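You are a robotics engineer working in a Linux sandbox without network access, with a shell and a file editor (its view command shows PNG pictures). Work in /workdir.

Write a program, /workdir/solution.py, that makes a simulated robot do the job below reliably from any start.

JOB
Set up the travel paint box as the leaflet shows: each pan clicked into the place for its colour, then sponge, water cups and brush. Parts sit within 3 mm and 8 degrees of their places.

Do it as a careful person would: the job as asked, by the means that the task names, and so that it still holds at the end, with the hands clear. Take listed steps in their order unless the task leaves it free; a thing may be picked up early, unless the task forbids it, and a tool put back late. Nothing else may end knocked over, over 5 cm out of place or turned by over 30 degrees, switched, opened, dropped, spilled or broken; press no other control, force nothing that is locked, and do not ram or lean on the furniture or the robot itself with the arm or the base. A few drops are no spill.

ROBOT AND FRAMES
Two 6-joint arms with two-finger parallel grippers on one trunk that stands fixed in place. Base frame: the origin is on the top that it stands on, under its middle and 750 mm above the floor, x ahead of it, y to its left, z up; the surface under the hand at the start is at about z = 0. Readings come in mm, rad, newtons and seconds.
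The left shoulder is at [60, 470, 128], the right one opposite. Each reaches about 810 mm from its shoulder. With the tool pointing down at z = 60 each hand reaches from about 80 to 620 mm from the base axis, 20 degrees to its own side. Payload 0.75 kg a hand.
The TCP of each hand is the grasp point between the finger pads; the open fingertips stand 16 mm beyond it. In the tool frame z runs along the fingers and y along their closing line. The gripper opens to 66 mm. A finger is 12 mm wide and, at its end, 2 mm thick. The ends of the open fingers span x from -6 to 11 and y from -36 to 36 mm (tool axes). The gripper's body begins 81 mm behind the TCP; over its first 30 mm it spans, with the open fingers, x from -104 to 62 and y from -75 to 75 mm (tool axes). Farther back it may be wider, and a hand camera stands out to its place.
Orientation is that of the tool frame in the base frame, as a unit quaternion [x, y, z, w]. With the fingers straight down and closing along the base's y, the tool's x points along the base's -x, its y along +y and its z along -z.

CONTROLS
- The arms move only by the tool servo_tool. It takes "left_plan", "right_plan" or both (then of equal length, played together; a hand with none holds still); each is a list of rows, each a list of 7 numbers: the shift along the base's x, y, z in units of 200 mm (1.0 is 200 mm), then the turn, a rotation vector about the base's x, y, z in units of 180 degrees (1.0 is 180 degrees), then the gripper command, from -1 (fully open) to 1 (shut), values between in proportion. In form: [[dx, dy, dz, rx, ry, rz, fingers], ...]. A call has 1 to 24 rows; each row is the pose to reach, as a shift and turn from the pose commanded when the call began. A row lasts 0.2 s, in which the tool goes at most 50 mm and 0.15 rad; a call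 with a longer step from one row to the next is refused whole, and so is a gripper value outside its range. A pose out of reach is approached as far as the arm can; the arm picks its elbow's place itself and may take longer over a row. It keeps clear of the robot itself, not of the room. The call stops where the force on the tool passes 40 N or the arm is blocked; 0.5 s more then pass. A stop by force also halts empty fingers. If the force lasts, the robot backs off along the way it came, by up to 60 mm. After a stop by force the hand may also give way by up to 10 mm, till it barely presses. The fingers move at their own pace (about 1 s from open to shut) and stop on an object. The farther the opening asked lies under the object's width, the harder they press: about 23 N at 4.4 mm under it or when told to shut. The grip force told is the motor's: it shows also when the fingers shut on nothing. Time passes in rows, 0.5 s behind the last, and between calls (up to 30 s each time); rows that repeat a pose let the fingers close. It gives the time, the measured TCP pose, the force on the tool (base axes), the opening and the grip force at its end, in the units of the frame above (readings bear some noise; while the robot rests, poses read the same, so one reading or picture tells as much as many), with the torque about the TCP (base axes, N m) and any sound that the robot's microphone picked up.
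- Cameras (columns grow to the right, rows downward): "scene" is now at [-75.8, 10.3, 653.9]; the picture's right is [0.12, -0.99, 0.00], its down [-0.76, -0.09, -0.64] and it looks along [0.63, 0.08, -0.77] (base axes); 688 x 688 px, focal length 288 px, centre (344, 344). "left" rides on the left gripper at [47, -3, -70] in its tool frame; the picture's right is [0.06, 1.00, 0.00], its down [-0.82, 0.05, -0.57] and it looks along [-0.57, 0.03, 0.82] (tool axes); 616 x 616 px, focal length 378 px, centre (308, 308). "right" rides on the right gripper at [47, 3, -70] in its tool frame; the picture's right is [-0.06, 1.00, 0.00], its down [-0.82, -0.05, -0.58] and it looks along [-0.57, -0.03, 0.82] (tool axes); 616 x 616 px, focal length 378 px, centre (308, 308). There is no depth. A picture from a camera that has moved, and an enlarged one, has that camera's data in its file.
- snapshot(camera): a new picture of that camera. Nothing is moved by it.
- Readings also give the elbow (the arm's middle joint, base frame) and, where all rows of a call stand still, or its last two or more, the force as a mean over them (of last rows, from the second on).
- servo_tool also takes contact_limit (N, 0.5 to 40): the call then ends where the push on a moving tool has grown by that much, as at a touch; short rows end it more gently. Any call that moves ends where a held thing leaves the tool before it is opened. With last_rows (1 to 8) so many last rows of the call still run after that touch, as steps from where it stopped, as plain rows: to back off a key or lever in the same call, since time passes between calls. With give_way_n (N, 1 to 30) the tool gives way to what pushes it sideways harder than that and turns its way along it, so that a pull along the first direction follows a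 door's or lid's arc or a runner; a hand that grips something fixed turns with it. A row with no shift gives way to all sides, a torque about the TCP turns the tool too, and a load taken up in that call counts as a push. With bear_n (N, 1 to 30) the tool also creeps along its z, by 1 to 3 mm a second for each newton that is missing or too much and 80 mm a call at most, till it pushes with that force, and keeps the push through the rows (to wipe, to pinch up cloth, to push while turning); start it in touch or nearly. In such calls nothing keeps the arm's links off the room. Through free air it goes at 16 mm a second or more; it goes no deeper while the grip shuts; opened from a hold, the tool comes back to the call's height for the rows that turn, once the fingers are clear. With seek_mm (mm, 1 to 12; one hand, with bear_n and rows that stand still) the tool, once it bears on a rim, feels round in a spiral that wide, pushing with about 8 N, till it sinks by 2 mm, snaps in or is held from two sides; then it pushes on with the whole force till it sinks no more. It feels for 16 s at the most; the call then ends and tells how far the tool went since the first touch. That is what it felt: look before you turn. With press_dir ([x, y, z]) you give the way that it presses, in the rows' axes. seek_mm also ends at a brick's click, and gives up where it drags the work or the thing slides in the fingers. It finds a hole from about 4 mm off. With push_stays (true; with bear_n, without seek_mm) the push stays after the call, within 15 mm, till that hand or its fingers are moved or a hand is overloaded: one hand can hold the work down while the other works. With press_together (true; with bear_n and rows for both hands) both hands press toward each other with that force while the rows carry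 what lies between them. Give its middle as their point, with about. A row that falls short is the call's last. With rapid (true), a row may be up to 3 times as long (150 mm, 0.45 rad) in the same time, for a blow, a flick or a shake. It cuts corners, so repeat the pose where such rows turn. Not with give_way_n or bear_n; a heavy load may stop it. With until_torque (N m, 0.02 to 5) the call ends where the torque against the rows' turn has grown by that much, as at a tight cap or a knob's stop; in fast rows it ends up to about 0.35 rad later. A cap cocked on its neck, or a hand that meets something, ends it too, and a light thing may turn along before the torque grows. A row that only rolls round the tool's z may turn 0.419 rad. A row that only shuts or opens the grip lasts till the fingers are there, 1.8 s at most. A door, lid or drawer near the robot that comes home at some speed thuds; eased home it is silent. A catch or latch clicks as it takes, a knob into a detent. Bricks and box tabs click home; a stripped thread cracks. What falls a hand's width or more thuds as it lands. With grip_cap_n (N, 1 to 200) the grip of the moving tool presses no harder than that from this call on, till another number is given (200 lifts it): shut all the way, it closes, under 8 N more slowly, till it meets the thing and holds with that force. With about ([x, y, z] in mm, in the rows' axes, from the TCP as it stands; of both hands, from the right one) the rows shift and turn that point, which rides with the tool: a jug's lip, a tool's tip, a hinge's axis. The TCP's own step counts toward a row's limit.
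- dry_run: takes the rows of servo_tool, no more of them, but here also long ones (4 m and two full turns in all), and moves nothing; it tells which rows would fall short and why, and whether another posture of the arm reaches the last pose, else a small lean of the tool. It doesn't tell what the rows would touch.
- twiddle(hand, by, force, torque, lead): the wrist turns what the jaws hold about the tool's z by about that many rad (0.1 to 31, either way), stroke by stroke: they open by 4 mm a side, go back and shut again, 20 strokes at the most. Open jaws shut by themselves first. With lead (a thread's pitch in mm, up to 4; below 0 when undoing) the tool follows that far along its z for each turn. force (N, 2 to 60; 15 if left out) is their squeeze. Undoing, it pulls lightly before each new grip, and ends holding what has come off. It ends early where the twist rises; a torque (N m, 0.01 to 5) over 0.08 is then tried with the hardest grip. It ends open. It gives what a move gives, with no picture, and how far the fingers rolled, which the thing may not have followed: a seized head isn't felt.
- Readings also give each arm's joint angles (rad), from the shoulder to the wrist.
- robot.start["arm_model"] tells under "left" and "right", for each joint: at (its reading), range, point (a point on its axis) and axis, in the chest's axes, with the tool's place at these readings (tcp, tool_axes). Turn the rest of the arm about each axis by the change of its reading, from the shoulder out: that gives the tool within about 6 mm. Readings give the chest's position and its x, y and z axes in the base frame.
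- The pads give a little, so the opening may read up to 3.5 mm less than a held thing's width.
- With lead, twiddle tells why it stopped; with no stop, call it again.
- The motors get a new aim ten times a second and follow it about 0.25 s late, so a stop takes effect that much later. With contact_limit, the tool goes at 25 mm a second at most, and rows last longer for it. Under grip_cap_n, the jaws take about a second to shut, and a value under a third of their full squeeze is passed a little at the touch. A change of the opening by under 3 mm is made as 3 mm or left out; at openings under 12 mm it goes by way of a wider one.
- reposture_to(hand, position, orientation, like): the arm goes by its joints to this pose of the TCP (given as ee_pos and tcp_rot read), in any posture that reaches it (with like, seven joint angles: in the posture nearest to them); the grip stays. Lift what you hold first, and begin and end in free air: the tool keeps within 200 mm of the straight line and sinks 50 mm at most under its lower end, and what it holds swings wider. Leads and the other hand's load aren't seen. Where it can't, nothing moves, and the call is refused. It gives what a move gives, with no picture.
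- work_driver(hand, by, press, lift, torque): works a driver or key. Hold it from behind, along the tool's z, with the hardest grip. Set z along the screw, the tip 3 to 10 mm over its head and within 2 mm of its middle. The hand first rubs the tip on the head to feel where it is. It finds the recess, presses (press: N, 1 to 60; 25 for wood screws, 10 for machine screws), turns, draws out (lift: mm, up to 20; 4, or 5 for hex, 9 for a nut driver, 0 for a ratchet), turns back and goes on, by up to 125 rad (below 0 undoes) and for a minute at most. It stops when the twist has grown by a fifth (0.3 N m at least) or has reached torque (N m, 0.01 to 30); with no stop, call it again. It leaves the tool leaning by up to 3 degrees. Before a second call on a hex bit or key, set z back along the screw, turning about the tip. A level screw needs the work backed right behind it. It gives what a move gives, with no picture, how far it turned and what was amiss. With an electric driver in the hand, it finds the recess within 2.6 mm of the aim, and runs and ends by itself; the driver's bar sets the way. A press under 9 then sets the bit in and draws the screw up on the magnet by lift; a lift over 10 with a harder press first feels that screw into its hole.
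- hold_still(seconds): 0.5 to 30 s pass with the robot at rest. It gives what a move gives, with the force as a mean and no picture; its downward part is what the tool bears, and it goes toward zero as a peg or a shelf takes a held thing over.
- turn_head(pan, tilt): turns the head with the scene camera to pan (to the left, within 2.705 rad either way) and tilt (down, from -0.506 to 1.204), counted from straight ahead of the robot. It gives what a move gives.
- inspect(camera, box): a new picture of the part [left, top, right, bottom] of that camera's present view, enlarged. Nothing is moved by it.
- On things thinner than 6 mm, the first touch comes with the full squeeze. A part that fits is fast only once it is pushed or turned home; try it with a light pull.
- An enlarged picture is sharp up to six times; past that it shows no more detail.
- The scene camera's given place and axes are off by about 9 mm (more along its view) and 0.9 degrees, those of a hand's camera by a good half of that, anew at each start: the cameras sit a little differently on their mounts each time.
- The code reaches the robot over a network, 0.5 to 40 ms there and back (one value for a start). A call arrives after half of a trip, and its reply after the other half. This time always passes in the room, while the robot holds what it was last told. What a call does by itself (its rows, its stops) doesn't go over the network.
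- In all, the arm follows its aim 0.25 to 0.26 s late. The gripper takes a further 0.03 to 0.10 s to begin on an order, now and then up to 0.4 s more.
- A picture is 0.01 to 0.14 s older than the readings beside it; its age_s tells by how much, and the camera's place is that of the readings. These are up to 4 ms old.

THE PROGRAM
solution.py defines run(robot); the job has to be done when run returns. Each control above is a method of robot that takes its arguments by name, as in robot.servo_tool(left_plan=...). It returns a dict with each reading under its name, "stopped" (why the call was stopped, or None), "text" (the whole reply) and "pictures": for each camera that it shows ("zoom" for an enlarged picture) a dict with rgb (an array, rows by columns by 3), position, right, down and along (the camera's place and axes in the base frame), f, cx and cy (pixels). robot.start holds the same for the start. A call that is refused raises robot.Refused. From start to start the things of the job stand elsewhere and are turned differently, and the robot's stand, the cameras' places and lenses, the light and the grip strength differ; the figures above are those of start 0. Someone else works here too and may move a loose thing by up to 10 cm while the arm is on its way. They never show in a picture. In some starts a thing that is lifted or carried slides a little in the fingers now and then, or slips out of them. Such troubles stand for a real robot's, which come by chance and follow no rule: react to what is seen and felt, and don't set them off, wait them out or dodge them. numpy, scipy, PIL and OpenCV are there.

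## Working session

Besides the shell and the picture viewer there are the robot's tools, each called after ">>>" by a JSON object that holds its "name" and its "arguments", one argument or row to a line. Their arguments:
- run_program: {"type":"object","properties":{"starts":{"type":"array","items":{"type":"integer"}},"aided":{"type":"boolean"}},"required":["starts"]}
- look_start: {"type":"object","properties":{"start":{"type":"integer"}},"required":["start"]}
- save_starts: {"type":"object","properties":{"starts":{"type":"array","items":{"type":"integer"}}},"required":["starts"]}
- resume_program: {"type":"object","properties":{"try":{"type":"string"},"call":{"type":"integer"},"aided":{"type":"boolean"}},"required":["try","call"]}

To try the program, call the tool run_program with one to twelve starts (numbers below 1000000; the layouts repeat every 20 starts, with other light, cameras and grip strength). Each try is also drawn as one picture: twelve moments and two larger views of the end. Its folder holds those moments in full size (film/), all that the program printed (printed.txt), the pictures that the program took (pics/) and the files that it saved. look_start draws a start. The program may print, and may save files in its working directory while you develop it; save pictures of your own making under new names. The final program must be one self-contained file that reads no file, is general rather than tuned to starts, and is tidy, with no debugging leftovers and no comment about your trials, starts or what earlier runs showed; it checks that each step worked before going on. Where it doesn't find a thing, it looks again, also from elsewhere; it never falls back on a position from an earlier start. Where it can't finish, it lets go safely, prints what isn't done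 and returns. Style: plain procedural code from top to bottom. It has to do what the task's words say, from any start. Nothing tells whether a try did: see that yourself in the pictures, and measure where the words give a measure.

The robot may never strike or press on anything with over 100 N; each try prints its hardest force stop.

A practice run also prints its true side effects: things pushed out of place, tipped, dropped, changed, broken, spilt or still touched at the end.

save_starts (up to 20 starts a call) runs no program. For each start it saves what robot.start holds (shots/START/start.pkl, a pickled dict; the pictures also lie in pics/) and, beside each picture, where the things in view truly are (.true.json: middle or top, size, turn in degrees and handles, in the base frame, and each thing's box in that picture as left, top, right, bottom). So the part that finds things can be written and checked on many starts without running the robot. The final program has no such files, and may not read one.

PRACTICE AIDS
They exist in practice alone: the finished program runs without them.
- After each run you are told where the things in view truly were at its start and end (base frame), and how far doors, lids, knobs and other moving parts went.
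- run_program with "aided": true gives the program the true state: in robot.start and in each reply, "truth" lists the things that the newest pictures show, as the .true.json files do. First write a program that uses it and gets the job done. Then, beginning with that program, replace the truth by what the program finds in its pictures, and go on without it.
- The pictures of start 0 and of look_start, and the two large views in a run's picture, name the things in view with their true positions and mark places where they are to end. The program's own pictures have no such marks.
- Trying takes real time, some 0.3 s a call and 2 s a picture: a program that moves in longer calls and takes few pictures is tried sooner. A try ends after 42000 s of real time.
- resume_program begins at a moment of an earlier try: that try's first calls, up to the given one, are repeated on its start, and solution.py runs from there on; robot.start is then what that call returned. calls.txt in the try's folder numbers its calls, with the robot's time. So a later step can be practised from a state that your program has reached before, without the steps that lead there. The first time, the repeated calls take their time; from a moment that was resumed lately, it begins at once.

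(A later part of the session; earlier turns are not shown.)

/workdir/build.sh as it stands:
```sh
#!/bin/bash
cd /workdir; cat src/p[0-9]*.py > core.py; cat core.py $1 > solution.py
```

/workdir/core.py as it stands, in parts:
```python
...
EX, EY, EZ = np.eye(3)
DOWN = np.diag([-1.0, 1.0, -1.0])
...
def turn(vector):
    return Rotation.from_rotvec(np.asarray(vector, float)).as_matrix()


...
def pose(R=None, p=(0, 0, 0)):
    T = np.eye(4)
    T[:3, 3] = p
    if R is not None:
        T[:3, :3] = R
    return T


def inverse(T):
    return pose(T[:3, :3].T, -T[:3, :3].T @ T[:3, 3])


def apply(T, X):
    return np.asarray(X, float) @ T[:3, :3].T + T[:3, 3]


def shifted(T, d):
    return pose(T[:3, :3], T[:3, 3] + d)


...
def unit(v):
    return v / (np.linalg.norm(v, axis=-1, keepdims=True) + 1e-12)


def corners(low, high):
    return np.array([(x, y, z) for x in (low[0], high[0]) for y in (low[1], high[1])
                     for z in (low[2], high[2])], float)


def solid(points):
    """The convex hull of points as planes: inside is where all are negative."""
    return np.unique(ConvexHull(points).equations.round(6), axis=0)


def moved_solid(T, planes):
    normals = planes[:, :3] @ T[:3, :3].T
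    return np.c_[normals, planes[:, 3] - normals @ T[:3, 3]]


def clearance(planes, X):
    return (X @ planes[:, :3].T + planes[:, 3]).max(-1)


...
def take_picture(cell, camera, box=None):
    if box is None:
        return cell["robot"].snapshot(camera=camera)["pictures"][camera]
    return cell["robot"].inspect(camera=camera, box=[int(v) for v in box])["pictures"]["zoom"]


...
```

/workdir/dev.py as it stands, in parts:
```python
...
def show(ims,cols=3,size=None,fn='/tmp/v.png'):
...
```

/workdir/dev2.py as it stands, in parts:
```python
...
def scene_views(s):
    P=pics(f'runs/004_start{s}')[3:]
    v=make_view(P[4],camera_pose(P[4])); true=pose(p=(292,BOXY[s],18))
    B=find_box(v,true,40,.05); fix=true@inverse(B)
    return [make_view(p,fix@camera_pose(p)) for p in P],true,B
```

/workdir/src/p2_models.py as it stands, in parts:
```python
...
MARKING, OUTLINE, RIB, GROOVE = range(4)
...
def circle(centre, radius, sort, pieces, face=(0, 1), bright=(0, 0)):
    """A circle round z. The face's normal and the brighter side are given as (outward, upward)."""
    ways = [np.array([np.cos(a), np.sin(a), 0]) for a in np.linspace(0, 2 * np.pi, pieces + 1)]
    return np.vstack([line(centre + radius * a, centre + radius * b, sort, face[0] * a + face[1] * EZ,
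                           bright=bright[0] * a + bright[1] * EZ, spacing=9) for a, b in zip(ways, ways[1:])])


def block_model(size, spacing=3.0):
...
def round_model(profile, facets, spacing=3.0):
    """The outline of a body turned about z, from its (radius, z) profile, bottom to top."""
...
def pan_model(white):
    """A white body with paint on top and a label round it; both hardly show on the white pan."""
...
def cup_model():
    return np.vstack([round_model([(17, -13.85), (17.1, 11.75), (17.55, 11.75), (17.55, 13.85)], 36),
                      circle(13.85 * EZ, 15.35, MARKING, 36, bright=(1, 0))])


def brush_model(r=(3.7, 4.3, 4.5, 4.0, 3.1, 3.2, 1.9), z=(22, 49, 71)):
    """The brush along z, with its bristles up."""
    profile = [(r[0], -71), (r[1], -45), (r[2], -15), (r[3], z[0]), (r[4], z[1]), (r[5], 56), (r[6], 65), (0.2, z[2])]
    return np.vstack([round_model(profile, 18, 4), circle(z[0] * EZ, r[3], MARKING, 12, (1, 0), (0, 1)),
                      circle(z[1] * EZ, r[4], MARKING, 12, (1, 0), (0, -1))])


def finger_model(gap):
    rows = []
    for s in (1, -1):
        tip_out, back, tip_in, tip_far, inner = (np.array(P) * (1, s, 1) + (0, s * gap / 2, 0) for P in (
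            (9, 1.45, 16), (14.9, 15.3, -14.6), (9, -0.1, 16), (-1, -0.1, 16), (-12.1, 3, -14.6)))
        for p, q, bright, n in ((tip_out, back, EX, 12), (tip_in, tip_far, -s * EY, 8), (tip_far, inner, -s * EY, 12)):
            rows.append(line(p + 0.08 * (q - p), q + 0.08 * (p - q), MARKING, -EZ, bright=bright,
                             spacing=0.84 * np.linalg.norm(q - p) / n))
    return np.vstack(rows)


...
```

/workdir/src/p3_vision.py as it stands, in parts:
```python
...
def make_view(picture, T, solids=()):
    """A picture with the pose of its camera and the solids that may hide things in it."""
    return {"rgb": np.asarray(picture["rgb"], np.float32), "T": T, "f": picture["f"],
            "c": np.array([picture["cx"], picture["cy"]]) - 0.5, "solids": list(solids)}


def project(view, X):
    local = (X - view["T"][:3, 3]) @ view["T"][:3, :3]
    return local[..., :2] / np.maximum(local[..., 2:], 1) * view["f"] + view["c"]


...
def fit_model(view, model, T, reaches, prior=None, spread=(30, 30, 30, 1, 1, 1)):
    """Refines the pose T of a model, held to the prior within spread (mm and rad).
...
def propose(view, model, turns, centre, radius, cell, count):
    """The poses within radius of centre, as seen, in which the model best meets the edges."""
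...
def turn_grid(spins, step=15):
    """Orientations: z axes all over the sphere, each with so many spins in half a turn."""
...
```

View /tmp/v.png

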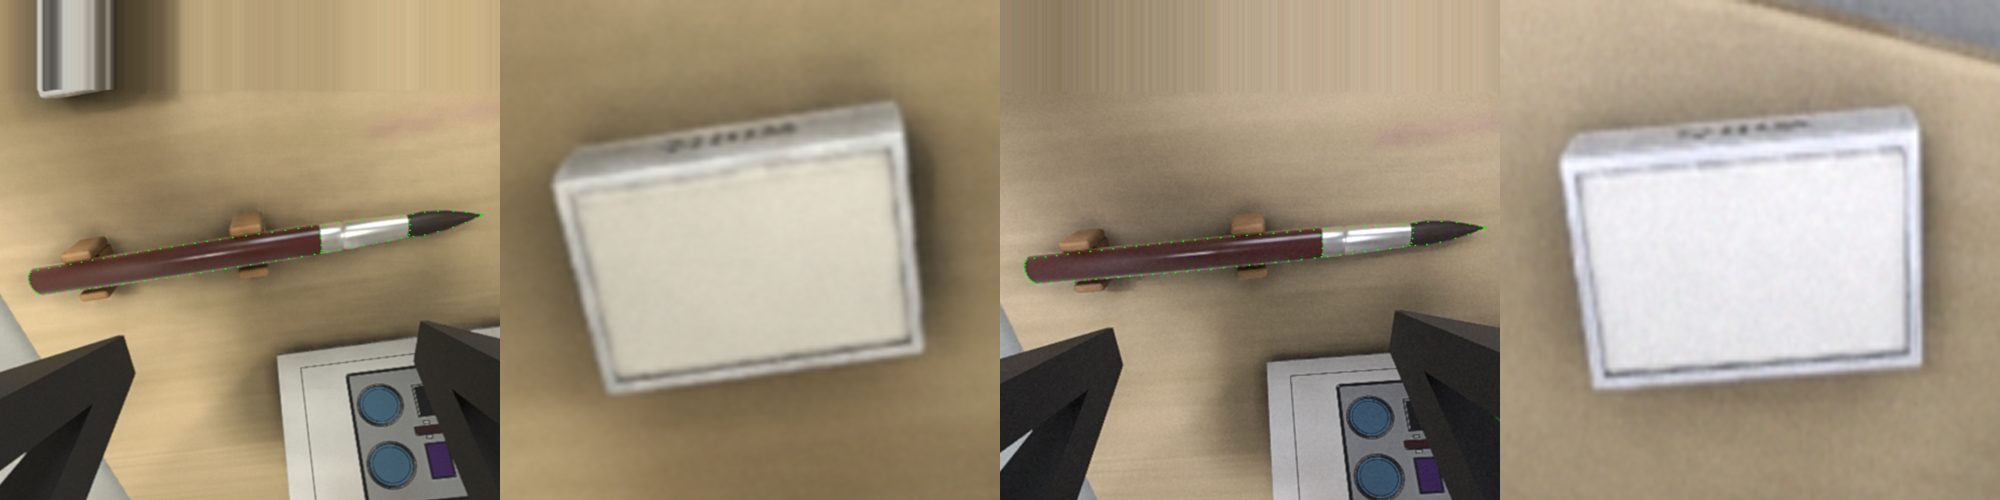

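```bash
cd /workdir && python3 - <<'E'
s=open('src/p2_models.py').read()
a=s.index('def brush_model'); b=s.index('def finger_model')
s=s[:a]+'''def brush_model():
    """The brush along z, with its bristles up."""
    profile = [(3.8, -71), (4.2, -45), (4.35, -8), (4.1, 22), (3.2, 48.5), (3.2, 54), (2.5, 60), (0.2, 71)]
    return np.vstack([round_model(profile, 18, 4), circle(22 * EZ, 4.1, MARKING, 12, (1, 0), (0, 1)),
                      circle(48.5 * EZ, 3.2, MARKING, 12, (1, 0), (0, -1))])


'''+s[b:]
open('src/p2_models.py','w').write(s)
E
cat > src/p6_world.py <<'E'


# ---------------------------------------------------------------- the kit and its surroundings

BOARD_LEVEL = 13.0
BOARD = ((-102, -311, -18), (400, 311, -5))
LEAFLET = np.array([(226 + d + 152 * t, y, -5 + 263 * t) for d in (0, 8) for y in (-213, 213) for t in (0, 1)])
FITTINGS = [BOARD, ((-61, -120, -5), (61, 120, 0.5)), ((60, -120, -5), (197, 120, 3)),
            ((-70, -90, -5), (-62, 90, 3)), ((-40, 120, -5), (40, 129, 3)), ((-40, -129, -5), (40, -120, 3)),
            ((-61.7, -120, -5), (-59.3, 120, 10)), ((59.3, -120, -5), (64, 120, 10)),
            ((-61, 117.7, -5), (61, 120, 10)), ((-61, -120, -5), (61, -117.7, 10)),
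            ((-41, 84, -5), (41, 106, 3.3)), ((-47, -113, -5), (47, -73, 2.6)),
            ((-8, -5.1, -5), (8, 0.1, 12)), ((-8, -59.8, -5), (8, -54.6, 12)),
            ((164, -222, -5), (184, -213, 15)), ((164, -277, -5), (184, -268, 15))]

# The leaflet's steps: the back row, then the front row, each listed from right to left.
ROWS = (("purple", "pink", "red", "orange", "yellow", "white"), ("black", "grey", "brown", "green", "teal", "blue"))


def spins(count):
    return [turn(a * EZ) for a in np.arange(count) * 2 * np.pi / count]


def prism(radius, low, high, sides=12):
    return np.array([R @ (radius, 0, z) for R in spins(sides) for z in (low, high)])


# Of each kind: its edge models, the corners of its hull, the turns that leave it looking the same,
# the turns to try when seeking it and the grain (mm) of that search.
KINDS = {
    "pan": {"models": [pan_model(False), pan_model(True)], "hull": corners((-9.5, -15, -6), (9.5, 15, 6)),
            "same": spins(2), "turns": turn_grid(14), "grain": 1.6},
    "sponge": {"models": [block_model((16, 76, 20), 4)], "hull": corners((-8, -38, -10), (8, 38, 10)),
               "same": [R @ F for R in spins(2) for F in (np.eye(3), DOWN)],
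               "turns": turn_grid(18)[:turn_grid(18).shape[0] * 5 // 9], "grain": 2.6},
    "cup": {"models": [cup_model()], "hull": prism(17.6, -13.85, 13.85), "same": spins(18),
            "turns": turn_grid(1, 10), "grain": 1.6},
    "brush": {"models": [brush_model()], "hull": prism(4.3, -71, 71, 8), "same": spins(24),
              "turns": np.array([R @ turn(a * EY) for R in spins(120) for a in (1.42, 1.57, 1.72)]), "grain": 3.0},
}


def list_things():
    """The parts in the order of the leaflet, each with its place in the box's frame."""
    across = turn(np.pi / 2 * EZ)
    places = [("pan", colour, pose(across, (x, -53.2 + 23 * i, 3.0)))
              for row, x in zip(ROWS, (27.2, -27.2)) for i, colour in enumerate(row)]
    places += [("sponge", "yellow", pose(across, (0, 95, 7))),
               ("cup", "back", pose(p=(27.2, -93.35, 10.85))), ("cup", "front", pose(p=(-27.2, -93.35, 10.85))),
               ("brush", "travel", pose(turn(-np.pi / 2 * EX), (0, 3, 11.2)))]
    return [{"kind": kind, "name": name, "place": place, "T": None, "done": False} for kind, name, place in places]


def hull_of(thing, grow=0.0):
    return moved_solid(thing["T"], solid(KINDS[thing["kind"]]["hull"]) - (0, 0, 0, grow))


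def fixed_solids(cell):
    """The table first, then board, box, leaflet, wall, and the robot's own mast and arm bases."""
    kit = [solid(corners(*ends)) for ends in FITTINGS] + [solid(LEAFLET)]
    own = [corners((690, -900, 0), (900, 900, 900)), prism(52, 0, 90), prism(32, 90, 500) - (15, 0, 0)]
    own += [prism(r, 0, top) + (60, 470 * s, 0) for s in (1, -1) for r, top in ((108, 22), (72, 170))]
    return ([np.array([[0, 0, 1.0, 0]])] + [moved_solid(cell["box"], planes) for planes in kit]
            + [solid(points) for points in own])


def other_solids(cell, thing=None, grow=0.0):
    return [hull_of(other, grow) for other in cell["things"] if other is not thing and other["T"] is not None]


def least_clearance(solids, X):
    return np.min([clearance(planes, X).min(-1) for planes in solids], 0)


def on_board(cell, X, margin=0.0):
    local = apply(inverse(cell["box"]), X)[..., :2]
    return ((local > np.array(BOARD[0][:2]) + margin) & (local < np.array(BOARD[1][:2]) - margin)).all(-1)


def ground(cell, X):
    return np.where(on_board(cell, X), BOARD_LEVEL, 0.0)
E
cat > src/p7_seeing.py <<'E'


# ---------------------------------------------------------------- finding the parts

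def merit(fit):
    return (fit[1] - 0.45) * fit[2]


def fit_kind(view, kind, T, reaches, spread=(10, 10, 10, 0.4, 0.4, 0.4)):
    """The best fit from T on; a pan is also tried as the white one and the other way up."""
    models = KINDS[kind]["models"]
    fit = fit_model(view, models[0], T, reaches, spread=spread)
    if kind != "pan":
        return fit
    return max([fit] + [fit_model(view, model, fit[0] @ pose(R), reaches[-2:], spread=spread)
                        for model, R in ((models[1], None), (models[0], DOWN), (models[1], DOWN))], key=merit)


def seek_kind(view, kind, centre, radius, count=8):
    """The best pose of such a thing within radius of centre, as seen, and how well it fits."""
    model, turns, grain = KINDS[kind]["models"][0], KINDS[kind]["turns"], KINDS[kind]["grain"]
    reaches = grain * np.array([2, 1.2, 0.7, 0.4])
    fits = [fit_model(view, model, T, reaches[:3], spread=(10, 10, 10, 0.4, 0.4, 0.4))
            for T in propose(view, model, turns, centre, radius, grain, count)]
    return max((fit_kind(view, kind, fit[0], reaches[1:]) for fit in sorted(fits, key=merit)[-3:]), key=merit)


def come_to_rest(cell, view, kind, T):
    """T moved along the line of sight to where the thing meets what lies under it."""
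    way = unit(T[:3, 3] - view["T"][:3, 3])
    steps = (np.arange(70, -5, -0.5) - T[2, 3]) / way[2]
    X = apply(T, KINDS[kind]["models"][0][:, :3]) + steps[:, None, None] * way
    touching = least_clearance(fixed_solids(cell)[:4], X) < -0.5
    return shifted(T, way * steps[np.argmax(touching)])


def scene_tiles(cell):
    """Enlarged scene pictures of the board and the table round it, each with its middle."""
    tiles = []
    for x in (-90, 150):
        for y in (-330, -110, 110, 330):
            outline = apply(cell["box"], corners((x - 140, y - 135, -18), (x + 160, y + 135, 20)))
            u = project(cell["scene"], outline)
            middle, half = (u.min(0) + u.max(0)) / 2, np.ptp(u, axis=0).max() / 2
            picture = take_picture(cell, "scene", np.clip(np.r_[middle - half, middle + half], 0, 687))
            tiles.append(make_view(picture, cell["scene"]["T"]))
    return tiles


def busy_spots(view, image, size):
    """Pixels round which the image has edges in more than one direction, and how much so."""
    shrink = min(1.0, 1 / size)
    small = cv2.resize(image, None, fx=shrink, fy=shrink, interpolation=cv2.INTER_AREA)
    small = cv2.GaussianBlur(np.log(small + 20), (0, 0), 0.8)
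    gx, gy = cv2.Sobel(small, cv2.CV_32F, 1, 0), cv2.Sobel(small, cv2.CV_32F, 0, 1)
    power = (gx ** 2 + gy ** 2).sum(2)
    xx, xy, yy = (cv2.GaussianBlur((a * b).sum(2) / (power + 0.4), (0, 0), 7)
                  for a, b in ((gx, gx), (gx, gy), (gy, gy)))
    busy = (xx + yy) / 2 - np.hypot((xx - yy) / 2, xy)
    rows, columns = np.nonzero((busy == cv2.dilate(busy, np.ones((15, 15)))) & (busy > 0.025))
    return (np.c_[columns, rows] + 0.5) / shrink - 0.5, busy[rows, columns]
E
./build.sh "" && cat > t_surv.py <<'E'
from dev2 import *
ims=[]
for s in (0,8,1,3):
    V,B,B0=scene_views(s)
    for v in (V[3],V[5]):
        u,b=busy_spots(v,v['rgb'],v['f']/750)
        im=np.uint8(v['rgb']).copy()
        for p,w in zip(u,b): cv2.circle(im,tuple(int(a) for a in p),4,(0,255,0),-1); cv2.putText(im,'%d'%(w*1000),(int(p[0])+5,int(p[1])),0,.6,(255,0,0),2)
        ims.append(im)
show(ims,4,480)
E
python3 t_surv.py
```

```text
(no output)
```

View /tmp/v.png

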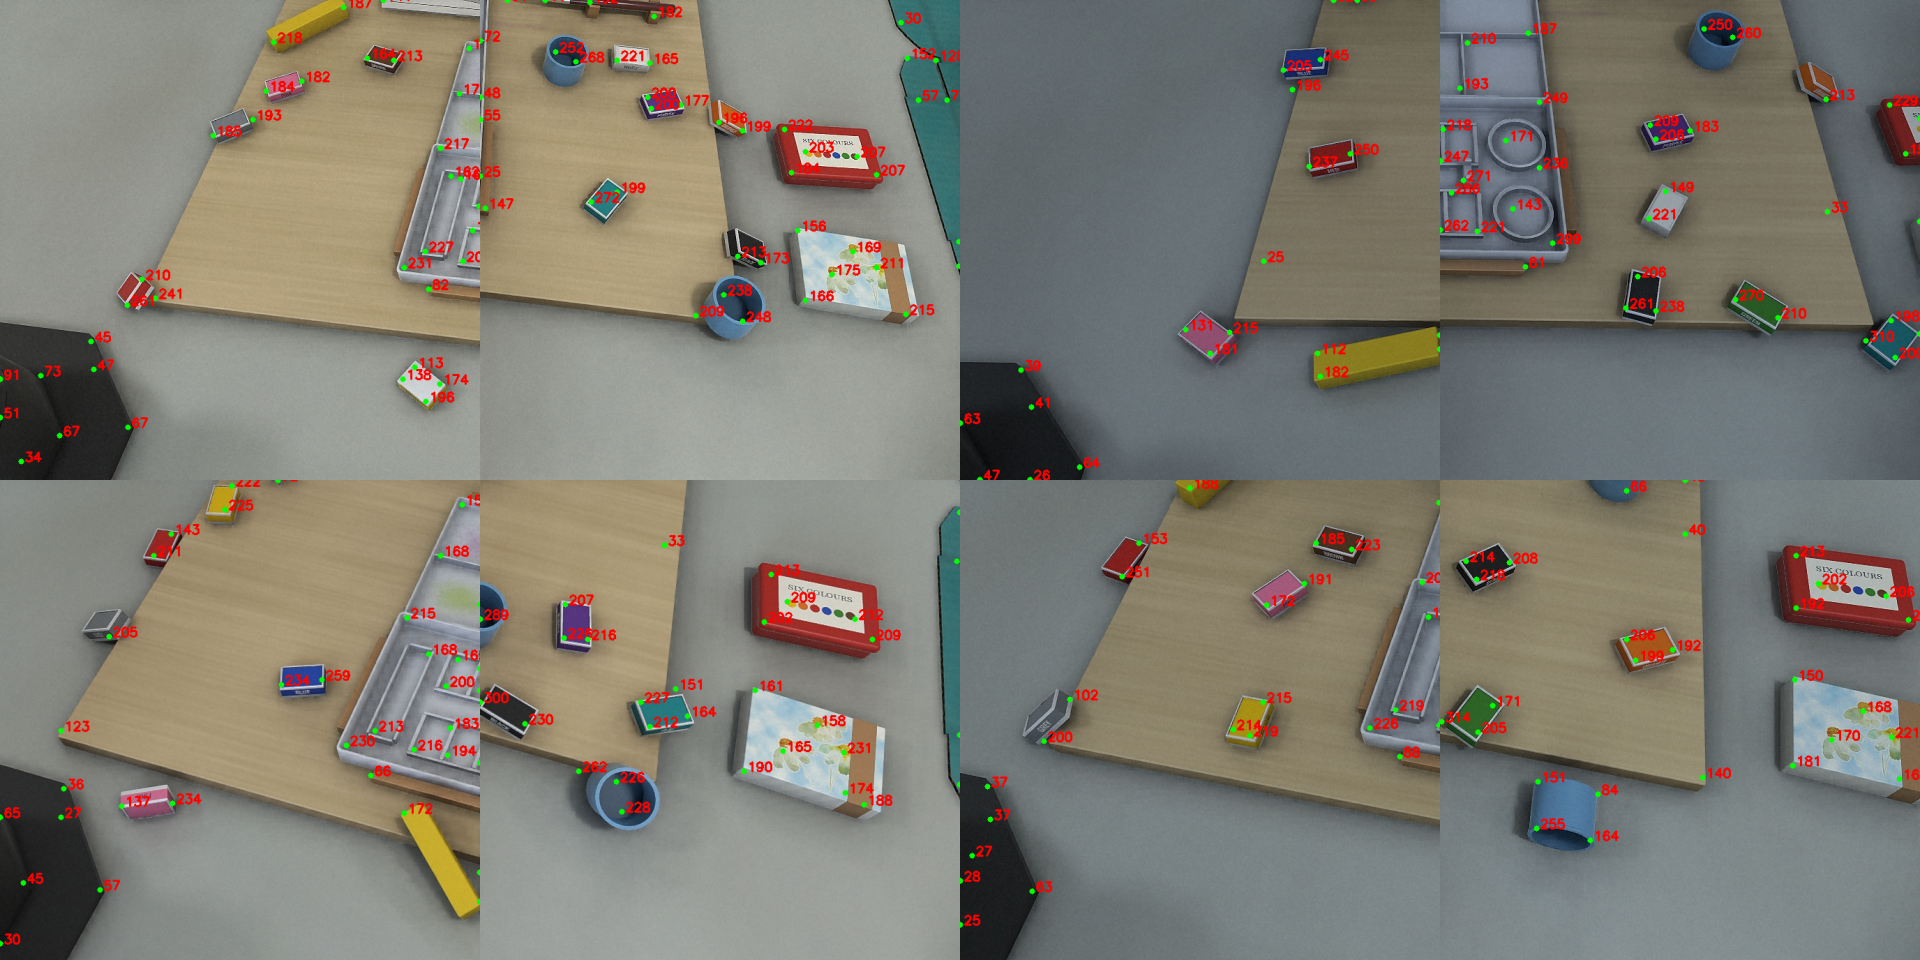

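```bash
cd /workdir && ls -la && cat build.sh && wc -l src/*.py && cat src/p1_geom.py src/p2_models.py
```

```text
total 228
drwxr-xr-x  7 agent agent  4096 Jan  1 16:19 .
drwxr-xr-x 22 root  root   4096 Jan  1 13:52 ..
-rw-r--r--  1 agent agent   577 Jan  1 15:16 an1.py
-rw-r--r--  1 agent agent  1592 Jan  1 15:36 an2.py
-rw-r--r--  1 agent agent   802 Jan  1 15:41 an3.py
-rw-r--r--  1 agent agent   921 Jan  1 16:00 an4.py
-rw-r--r--  1 agent agent   365 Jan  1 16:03 an5.py
-rw-r--r--  1 agent agent  1053 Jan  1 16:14 an6.py
-rw-r--r--  1 agent agent  3520 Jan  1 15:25 boxfit0.py
-rw-r--r--  1 agent agent  5332 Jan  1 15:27 boxfit1.pkl
-rw-r--r--  1 agent agent  1522 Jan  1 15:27 boxfit1.py
-rwxr-xr-x  1 agent agent    84 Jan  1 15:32 build.sh
-rw-r--r--  1 agent agent  1832 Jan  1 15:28 cal0.py
-rw-r--r--  1 agent agent 37679 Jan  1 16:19 core.py
-rw-r--r--  1 agent agent   856 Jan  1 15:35 cup0.py
-rw-r--r--  1 agent agent   984 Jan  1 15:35 cup1.py
-rw-r--r--  1 agent agent  1498 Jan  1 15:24 dev.py
-rw-r--r--  1 agent agent  2001 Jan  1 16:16 dev2.py
-rw-r--r--  1 agent agent  1032 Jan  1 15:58 devhook.py
-rw-r--r--  1 agent agent  1487 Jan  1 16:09 devsetup.py
-rw-r--r--  1 agent agent  3402 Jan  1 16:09 exp.py
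-rw-r--r--  1 agent agent  1249 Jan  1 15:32 fing0.py
-rw-r--r--  1 agent agent  2459 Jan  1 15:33 fing1.py
-rw-r--r--  1 agent agent  1447 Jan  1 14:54 lib0.py
-rw-r--r--  1 agent agent  2756 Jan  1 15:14 lib1.py
-rw-r--r--  1 agent agent  1419 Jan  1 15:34 pan0.py
-rw-r--r--  1 agent agent  2245 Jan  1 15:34 parfit.py
drwxr-xr-x  2 agent agent  4096 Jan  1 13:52 pics
drwxr-xr-x 19 agent agent  4096 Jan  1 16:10 runs
drwxr-xr-x 22 agent agent  4096 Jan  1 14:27 shots
-rw-r--r--  1 agent agent 37679 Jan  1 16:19 solution.py
drwxr-xr-x  2 agent agent  4096 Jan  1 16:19 src
drwxr-xr-x  3 agent agent  4096 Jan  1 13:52 start0
-rw-r--r--  1 agent agent   738 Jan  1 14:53 stats.py
-rw-r--r--  1 agent agent  1263 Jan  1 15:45 t_box.py
-rw-r--r--  1 agent agent   376 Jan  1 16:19 t_surv.py
#!/bin/bash
cd /workdir; cat src/p[0-9]*.py > core.py; cat core.py $1 > solution.py
  120 src/p1_geom.py
  117 src/p2_models.py
  195 src/p3_vision.py
  120 src/p4_motion.py
  113 src/p5_calibrate.py
   81 src/p6_world.py
   61 src/p7_seeing.py
  807 total
import numpy as np
import cv2
from scipy.ndimage import gaussian_filter1d
from scipy.optimize import least_squares, linear_sum_assignment
from scipy.sparse import csr_matrix
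from scipy.spatial import ConvexHull
from scipy.spatial.transform import Rotation

SIDE = {"left": 1, "right": -1}
EX, EY, EZ = np.eye(3)
DOWN = np.diag([-1.0, 1.0, -1.0])


# ---------------------------------------------------------------- geometry

def turn(vector):
    return Rotation.from_rotvec(np.asarray(vector, float)).as_matrix()


def turn_vector(R):
    return Rotation.from_matrix(R).as_rotvec()


def pose(R=None, p=(0, 0, 0)):
    T = np.eye(4)
    T[:3, 3] = p
    if R is not None:
        T[:3, :3] = R
    return T


def inverse(T):
    return pose(T[:3, :3].T, -T[:3, :3].T @ T[:3, 3])


def apply(T, X):
    return np.asarray(X, float) @ T[:3, :3].T + T[:3, 3]


def shifted(T, d):
    return pose(T[:3, :3], T[:3, 3] + d)


def nudged(T, x):
    """T shifted by x[:3] and turned about its own origin by x[3:]."""
    return pose(turn(x[3:]) @ T[:3, :3], T[:3, 3] + x[:3])


def difference(A, B):
    """The shift and turn that take pose B to pose A."""
    return np.r_[A[:3, 3] - B[:3, 3], turn_vector(A[:3, :3] @ B[:3, :3].T)]


def unit(v):
    return v / (np.linalg.norm(v, axis=-1, keepdims=True) + 1e-12)


def corners(low, high):
    return np.array([(x, y, z) for x in (low[0], high[0]) for y in (low[1], high[1])
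                     for z in (low[2], high[2])], float)


def solid(points):
    """The convex hull of points as planes: inside is where all are negative."""
    return np.unique(ConvexHull(points).equations.round(6), axis=0)


def moved_solid(T, planes):
    normals = planes[:, :3] @ T[:3, :3].T
    return np.c_[normals, planes[:, 3] - normals @ T[:3, 3]]


def clearance(planes, X):
    return (X @ planes[:, :3].T + planes[:, 3]).max(-1)


def hides(planes, eye, X):
    """Which of the points X the solid hides from the eye."""
    start = planes[:, :3] @ eye + planes[:, 3]
    rate = (X - eye) @ planes[:, :3].T + 1e-9
    t = -start / rate
    enter = np.where(rate < 0, t, 0).max(1)
    leave = np.where(rate > 0, t, 1).min(1)
    return (np.minimum(leave, 1) - enter) * np.linalg.norm(X - eye, axis=1) > 0.3


# ---------------------------------------------------------------- the arms' kinematics

def forward(hand, q):
    """Tool pose and Jacobian at the six joint angles q."""
    s = SIDE[hand]
    links = ((60, 470 * s, 128), (0, 0, 0), (59.55, 0, 300), (0, 0, 0), (0, 0, 300), (0, 0, 0))
    R, p, axes, points = np.eye(3), np.zeros(3), np.zeros((6, 3)), np.zeros((6, 3))
    for j in range(6):
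        p = p + R @ links[j]
        c, n = np.cos(q[j]), np.sin(q[j])
        if j in (1, 2, 4):
            axes[j], R = R[:, 1], R @ ((c, 0, n), (0, 1, 0), (-n, 0, c))
        else:
            axes[j], R = -s * R[:, 2], R @ ((c, s * n, 0), (-s * n, c, 0), (0, 0, 1))
        points[j] = p
    p = p + 199.8 * R[:, 2]
    return pose(R, p), np.hstack([np.cross(axes, p - points), axes]).T


def backward(hand, T):
    """Joint angles (elbow up, wrist bent down) for the tool pose T; None if out of reach."""
    s = SIDE[hand]
    wrist = T[:3, 3] - 199.8 * T[:3, 2] - (60, 470 * s, 128)
    upper, fore, far = np.hypot(59.55, 300), 300, np.linalg.norm(wrist)
    if not 60 < far < upper + fore:
        return None
    lean = np.arctan2(np.hypot(*wrist[:2]), wrist[2])
    lean -= np.arccos((upper ** 2 + far ** 2 - fore ** 2) / (2 * upper * far))
    bend = np.pi - np.arccos((upper ** 2 + fore ** 2 - far ** 2) / (2 * upper * fore))
    crook = np.arctan2(59.55, 300)
    azimuth = np.arctan2(wrist[1], wrist[0])
    W = (turn(azimuth * EZ) @ turn((lean + bend) * EY)).T @ T[:3, :3]
    return np.array([-s * azimuth, lean - crook, bend + crook, -s * np.arctan2(W[1, 2], W[0, 2]),
                     np.arccos(np.clip(W[2, 2], -1, 1)), -s * np.arctan2(W[2, 1], -W[2, 0])])


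# ---------------------------------------------------------------- what the things look like
# A model is a table of short edge pieces. Its columns: place, piece vector, the way to the
# brighter side (zero if unknown), the normals of the two faces that meet there, and its sort.

MARKING, OUTLINE, RIB, GROOVE = range(4)
NONE = np.zeros(3)


def line(a, b, sort, face=EZ, other=None, bright=NONE, spacing=3.0):
    a, b = np.array(a, float), np.array(b, float)
    n = max(1, int(round(np.linalg.norm(b - a) / spacing)))
    rest = np.r_[(b - a) / n, bright, face, face if other is None else other, sort]
    return np.c_[a + np.outer((np.arange(n) + 0.5) / n, b - a), np.tile(rest, (n, 1))]


def circle(centre, radius, sort, pieces, face=(0, 1), bright=(0, 0)):
    """A circle round z. The face's normal and the brighter side are given as (outward, upward)."""
    ways = [np.array([np.cos(a), np.sin(a), 0]) for a in np.linspace(0, 2 * np.pi, pieces + 1)]
    return np.vstack([line(centre + radius * a, centre + radius * b, sort, face[0] * a + face[1] * EZ,
                           bright=bright[0] * a + bright[1] * EZ, spacing=9) for a, b in zip(ways, ways[1:])])


def block_model(size, spacing=3.0):
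    half, rows = np.array(size) / 2, []
    for i in range(3):
        along, u, v = np.roll(np.eye(3), -i, 0)
        for a in (u, -u):
            for b in (v, -v):
                rows.append(line((a + b - 0.93 * along) * half, (a + b + 0.93 * along) * half,
                                 OUTLINE, a, b, spacing=spacing))
    return np.vstack(rows)


def round_model(profile, facets, spacing=3.0):
    """The outline of a body turned about z, from its (radius, z) profile, bottom to top."""
    rows, step = [], 2 * np.pi / facets
    path = np.array([(0, profile[0][1])] + list(profile) + [(0, profile[-1][1])], float)
    slopes = unit(np.diff(path, axis=0))
    for angle in np.arange(facets) * step:
        def at(r, z, a):
            return np.array([r * np.cos(angle + a), r * np.sin(angle + a), z])

        def normal(i, a):
            return at(slopes[i, 1], -slopes[i, 0], a)

        for i in (1, len(path) - 2):
            rows.append(line(at(*path[i], -step / 2), at(*path[i], step / 2), OUTLINE,
                             normal(i - 1, 0), normal(i, 0), spacing=9))
        for i in np.nonzero(np.diff(path[:, 1]) > 3)[0]:
            rows.append(line(at(*path[i], 0), at(*path[i + 1], 0), OUTLINE,
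                             normal(i, -step / 2), normal(i, step / 2), spacing=spacing))
    return np.vstack(rows)


def pan_model(white):
    """A white body with paint on top and a label round it; both hardly show on the white pan."""
    half, rows = np.array((9.5, 15, 6)), [block_model((19, 30, 12))]
    for out, along in ((EX, EY), (-EX, EY), (EY, EX), (-EY, EX)):
        a, b = (out - along) * half, (out + along) * half
        top = 6 * EZ - (1.15 if white else 1.0) * out
        rows.append(line(a + top + 1.5 * along, b + top - 1.5 * along, GROOVE if white else MARKING, bright=out))
        for z, bright in () if white else ((-3.0, -EZ), (4.05, EZ)):
            rows.append(line(a + z * EZ + along, b + z * EZ - along, MARKING, out, bright=bright))
    return np.vstack(rows)


def cup_model():
    return np.vstack([round_model([(17, -13.85), (17.1, 11.75), (17.55, 11.75), (17.55, 13.85)], 36),
                      circle(13.85 * EZ, 15.35, MARKING, 36, bright=(1, 0))])


def brush_model():
    """The brush along z, with its bristles up."""
    profile = [(3.8, -71), (4.2, -45), (4.35, -8), (4.1, 22), (3.2, 48.5), (3.2, 54), (2.5, 60), (0.2, 71)]
    return np.vstack([round_model(profile, 18, 4), circle(22 * EZ, 4.1, MARKING, 12, (1, 0), (0, 1)),
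                      circle(48.5 * EZ, 3.2, MARKING, 12, (1, 0), (0, -1))])


def finger_model(gap):
    rows = []
    for s in (1, -1):
        tip_out, back, tip_in, tip_far, inner = (np.array(P) * (1, s, 1) + (0, s * gap / 2, 0) for P in (
            (9, 1.45, 16), (14.9, 15.3, -14.6), (9, -0.1, 16), (-1, -0.1, 16), (-12.1, 3, -14.6)))
        for p, q, bright, n in ((tip_out, back, EX, 12), (tip_in, tip_far, -s * EY, 8), (tip_far, inner, -s * EY, 12)):
            rows.append(line(p + 0.08 * (q - p), q + 0.08 * (p - q), MARKING, -EZ, bright=bright,
                             spacing=0.84 * np.linalg.norm(q - p) / n))
    return np.vstack(rows)


def finger_points(gap):
    """The corners of each finger in the tool frame."""
    half = np.array([(x, y, z) for z, xs, ys in ((16, (-1, 9), (0, 1.6)), (-14.6, (-12.1, 14.9), (3, 15.3)),
                                                 (-81, (-36, 28), (3, 42))) for x in xs for y in ys])
    return [(half + (0, gap / 2, 0)) * (1, s, 1) for s in (1, -1)]


def box_model():
    """The ridges of the box. Its frame: the middle of its floor, at the height of the pockets' ribs."""
    rows = []
    for s in (1, -1):
        for i in range(7):
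            y = 4.3 + 23 * (i - 3)
            rows.append(line((s * 13.6, y, 0), (s * 40.8, y, 0), RIB, spacing=4))
        for x in (10.5, 43.9):
            rows.append(line((s * x, -64.8, 0.3), (s * x, 73.2, 0.3), RIB, spacing=4))
        rows.append(line((-35.5, 95 + s * 9.8, 2.9), (35.5, 95 + s * 9.8, 2.9), RIB, spacing=4))
        rows.append(line((s * 39.9, 88, 2.9), (s * 39.9, 102, 2.9), RIB))
        rows.append(circle(np.array([s * 27.2, -93.35, 2.15]), 19, RIB, 28))
        rows.append(line((s * 60.5, -113, 9.15), (s * 60.5, 113, 9.15), RIB, spacing=6))
        rows.append(line((-54, s * 118.9, 9.15), (54, s * 118.9, 9.15), RIB, spacing=5))
    return np.vstack(rows)


BOX_MODEL = box_model()
RIB_LEVEL = 18.0
```

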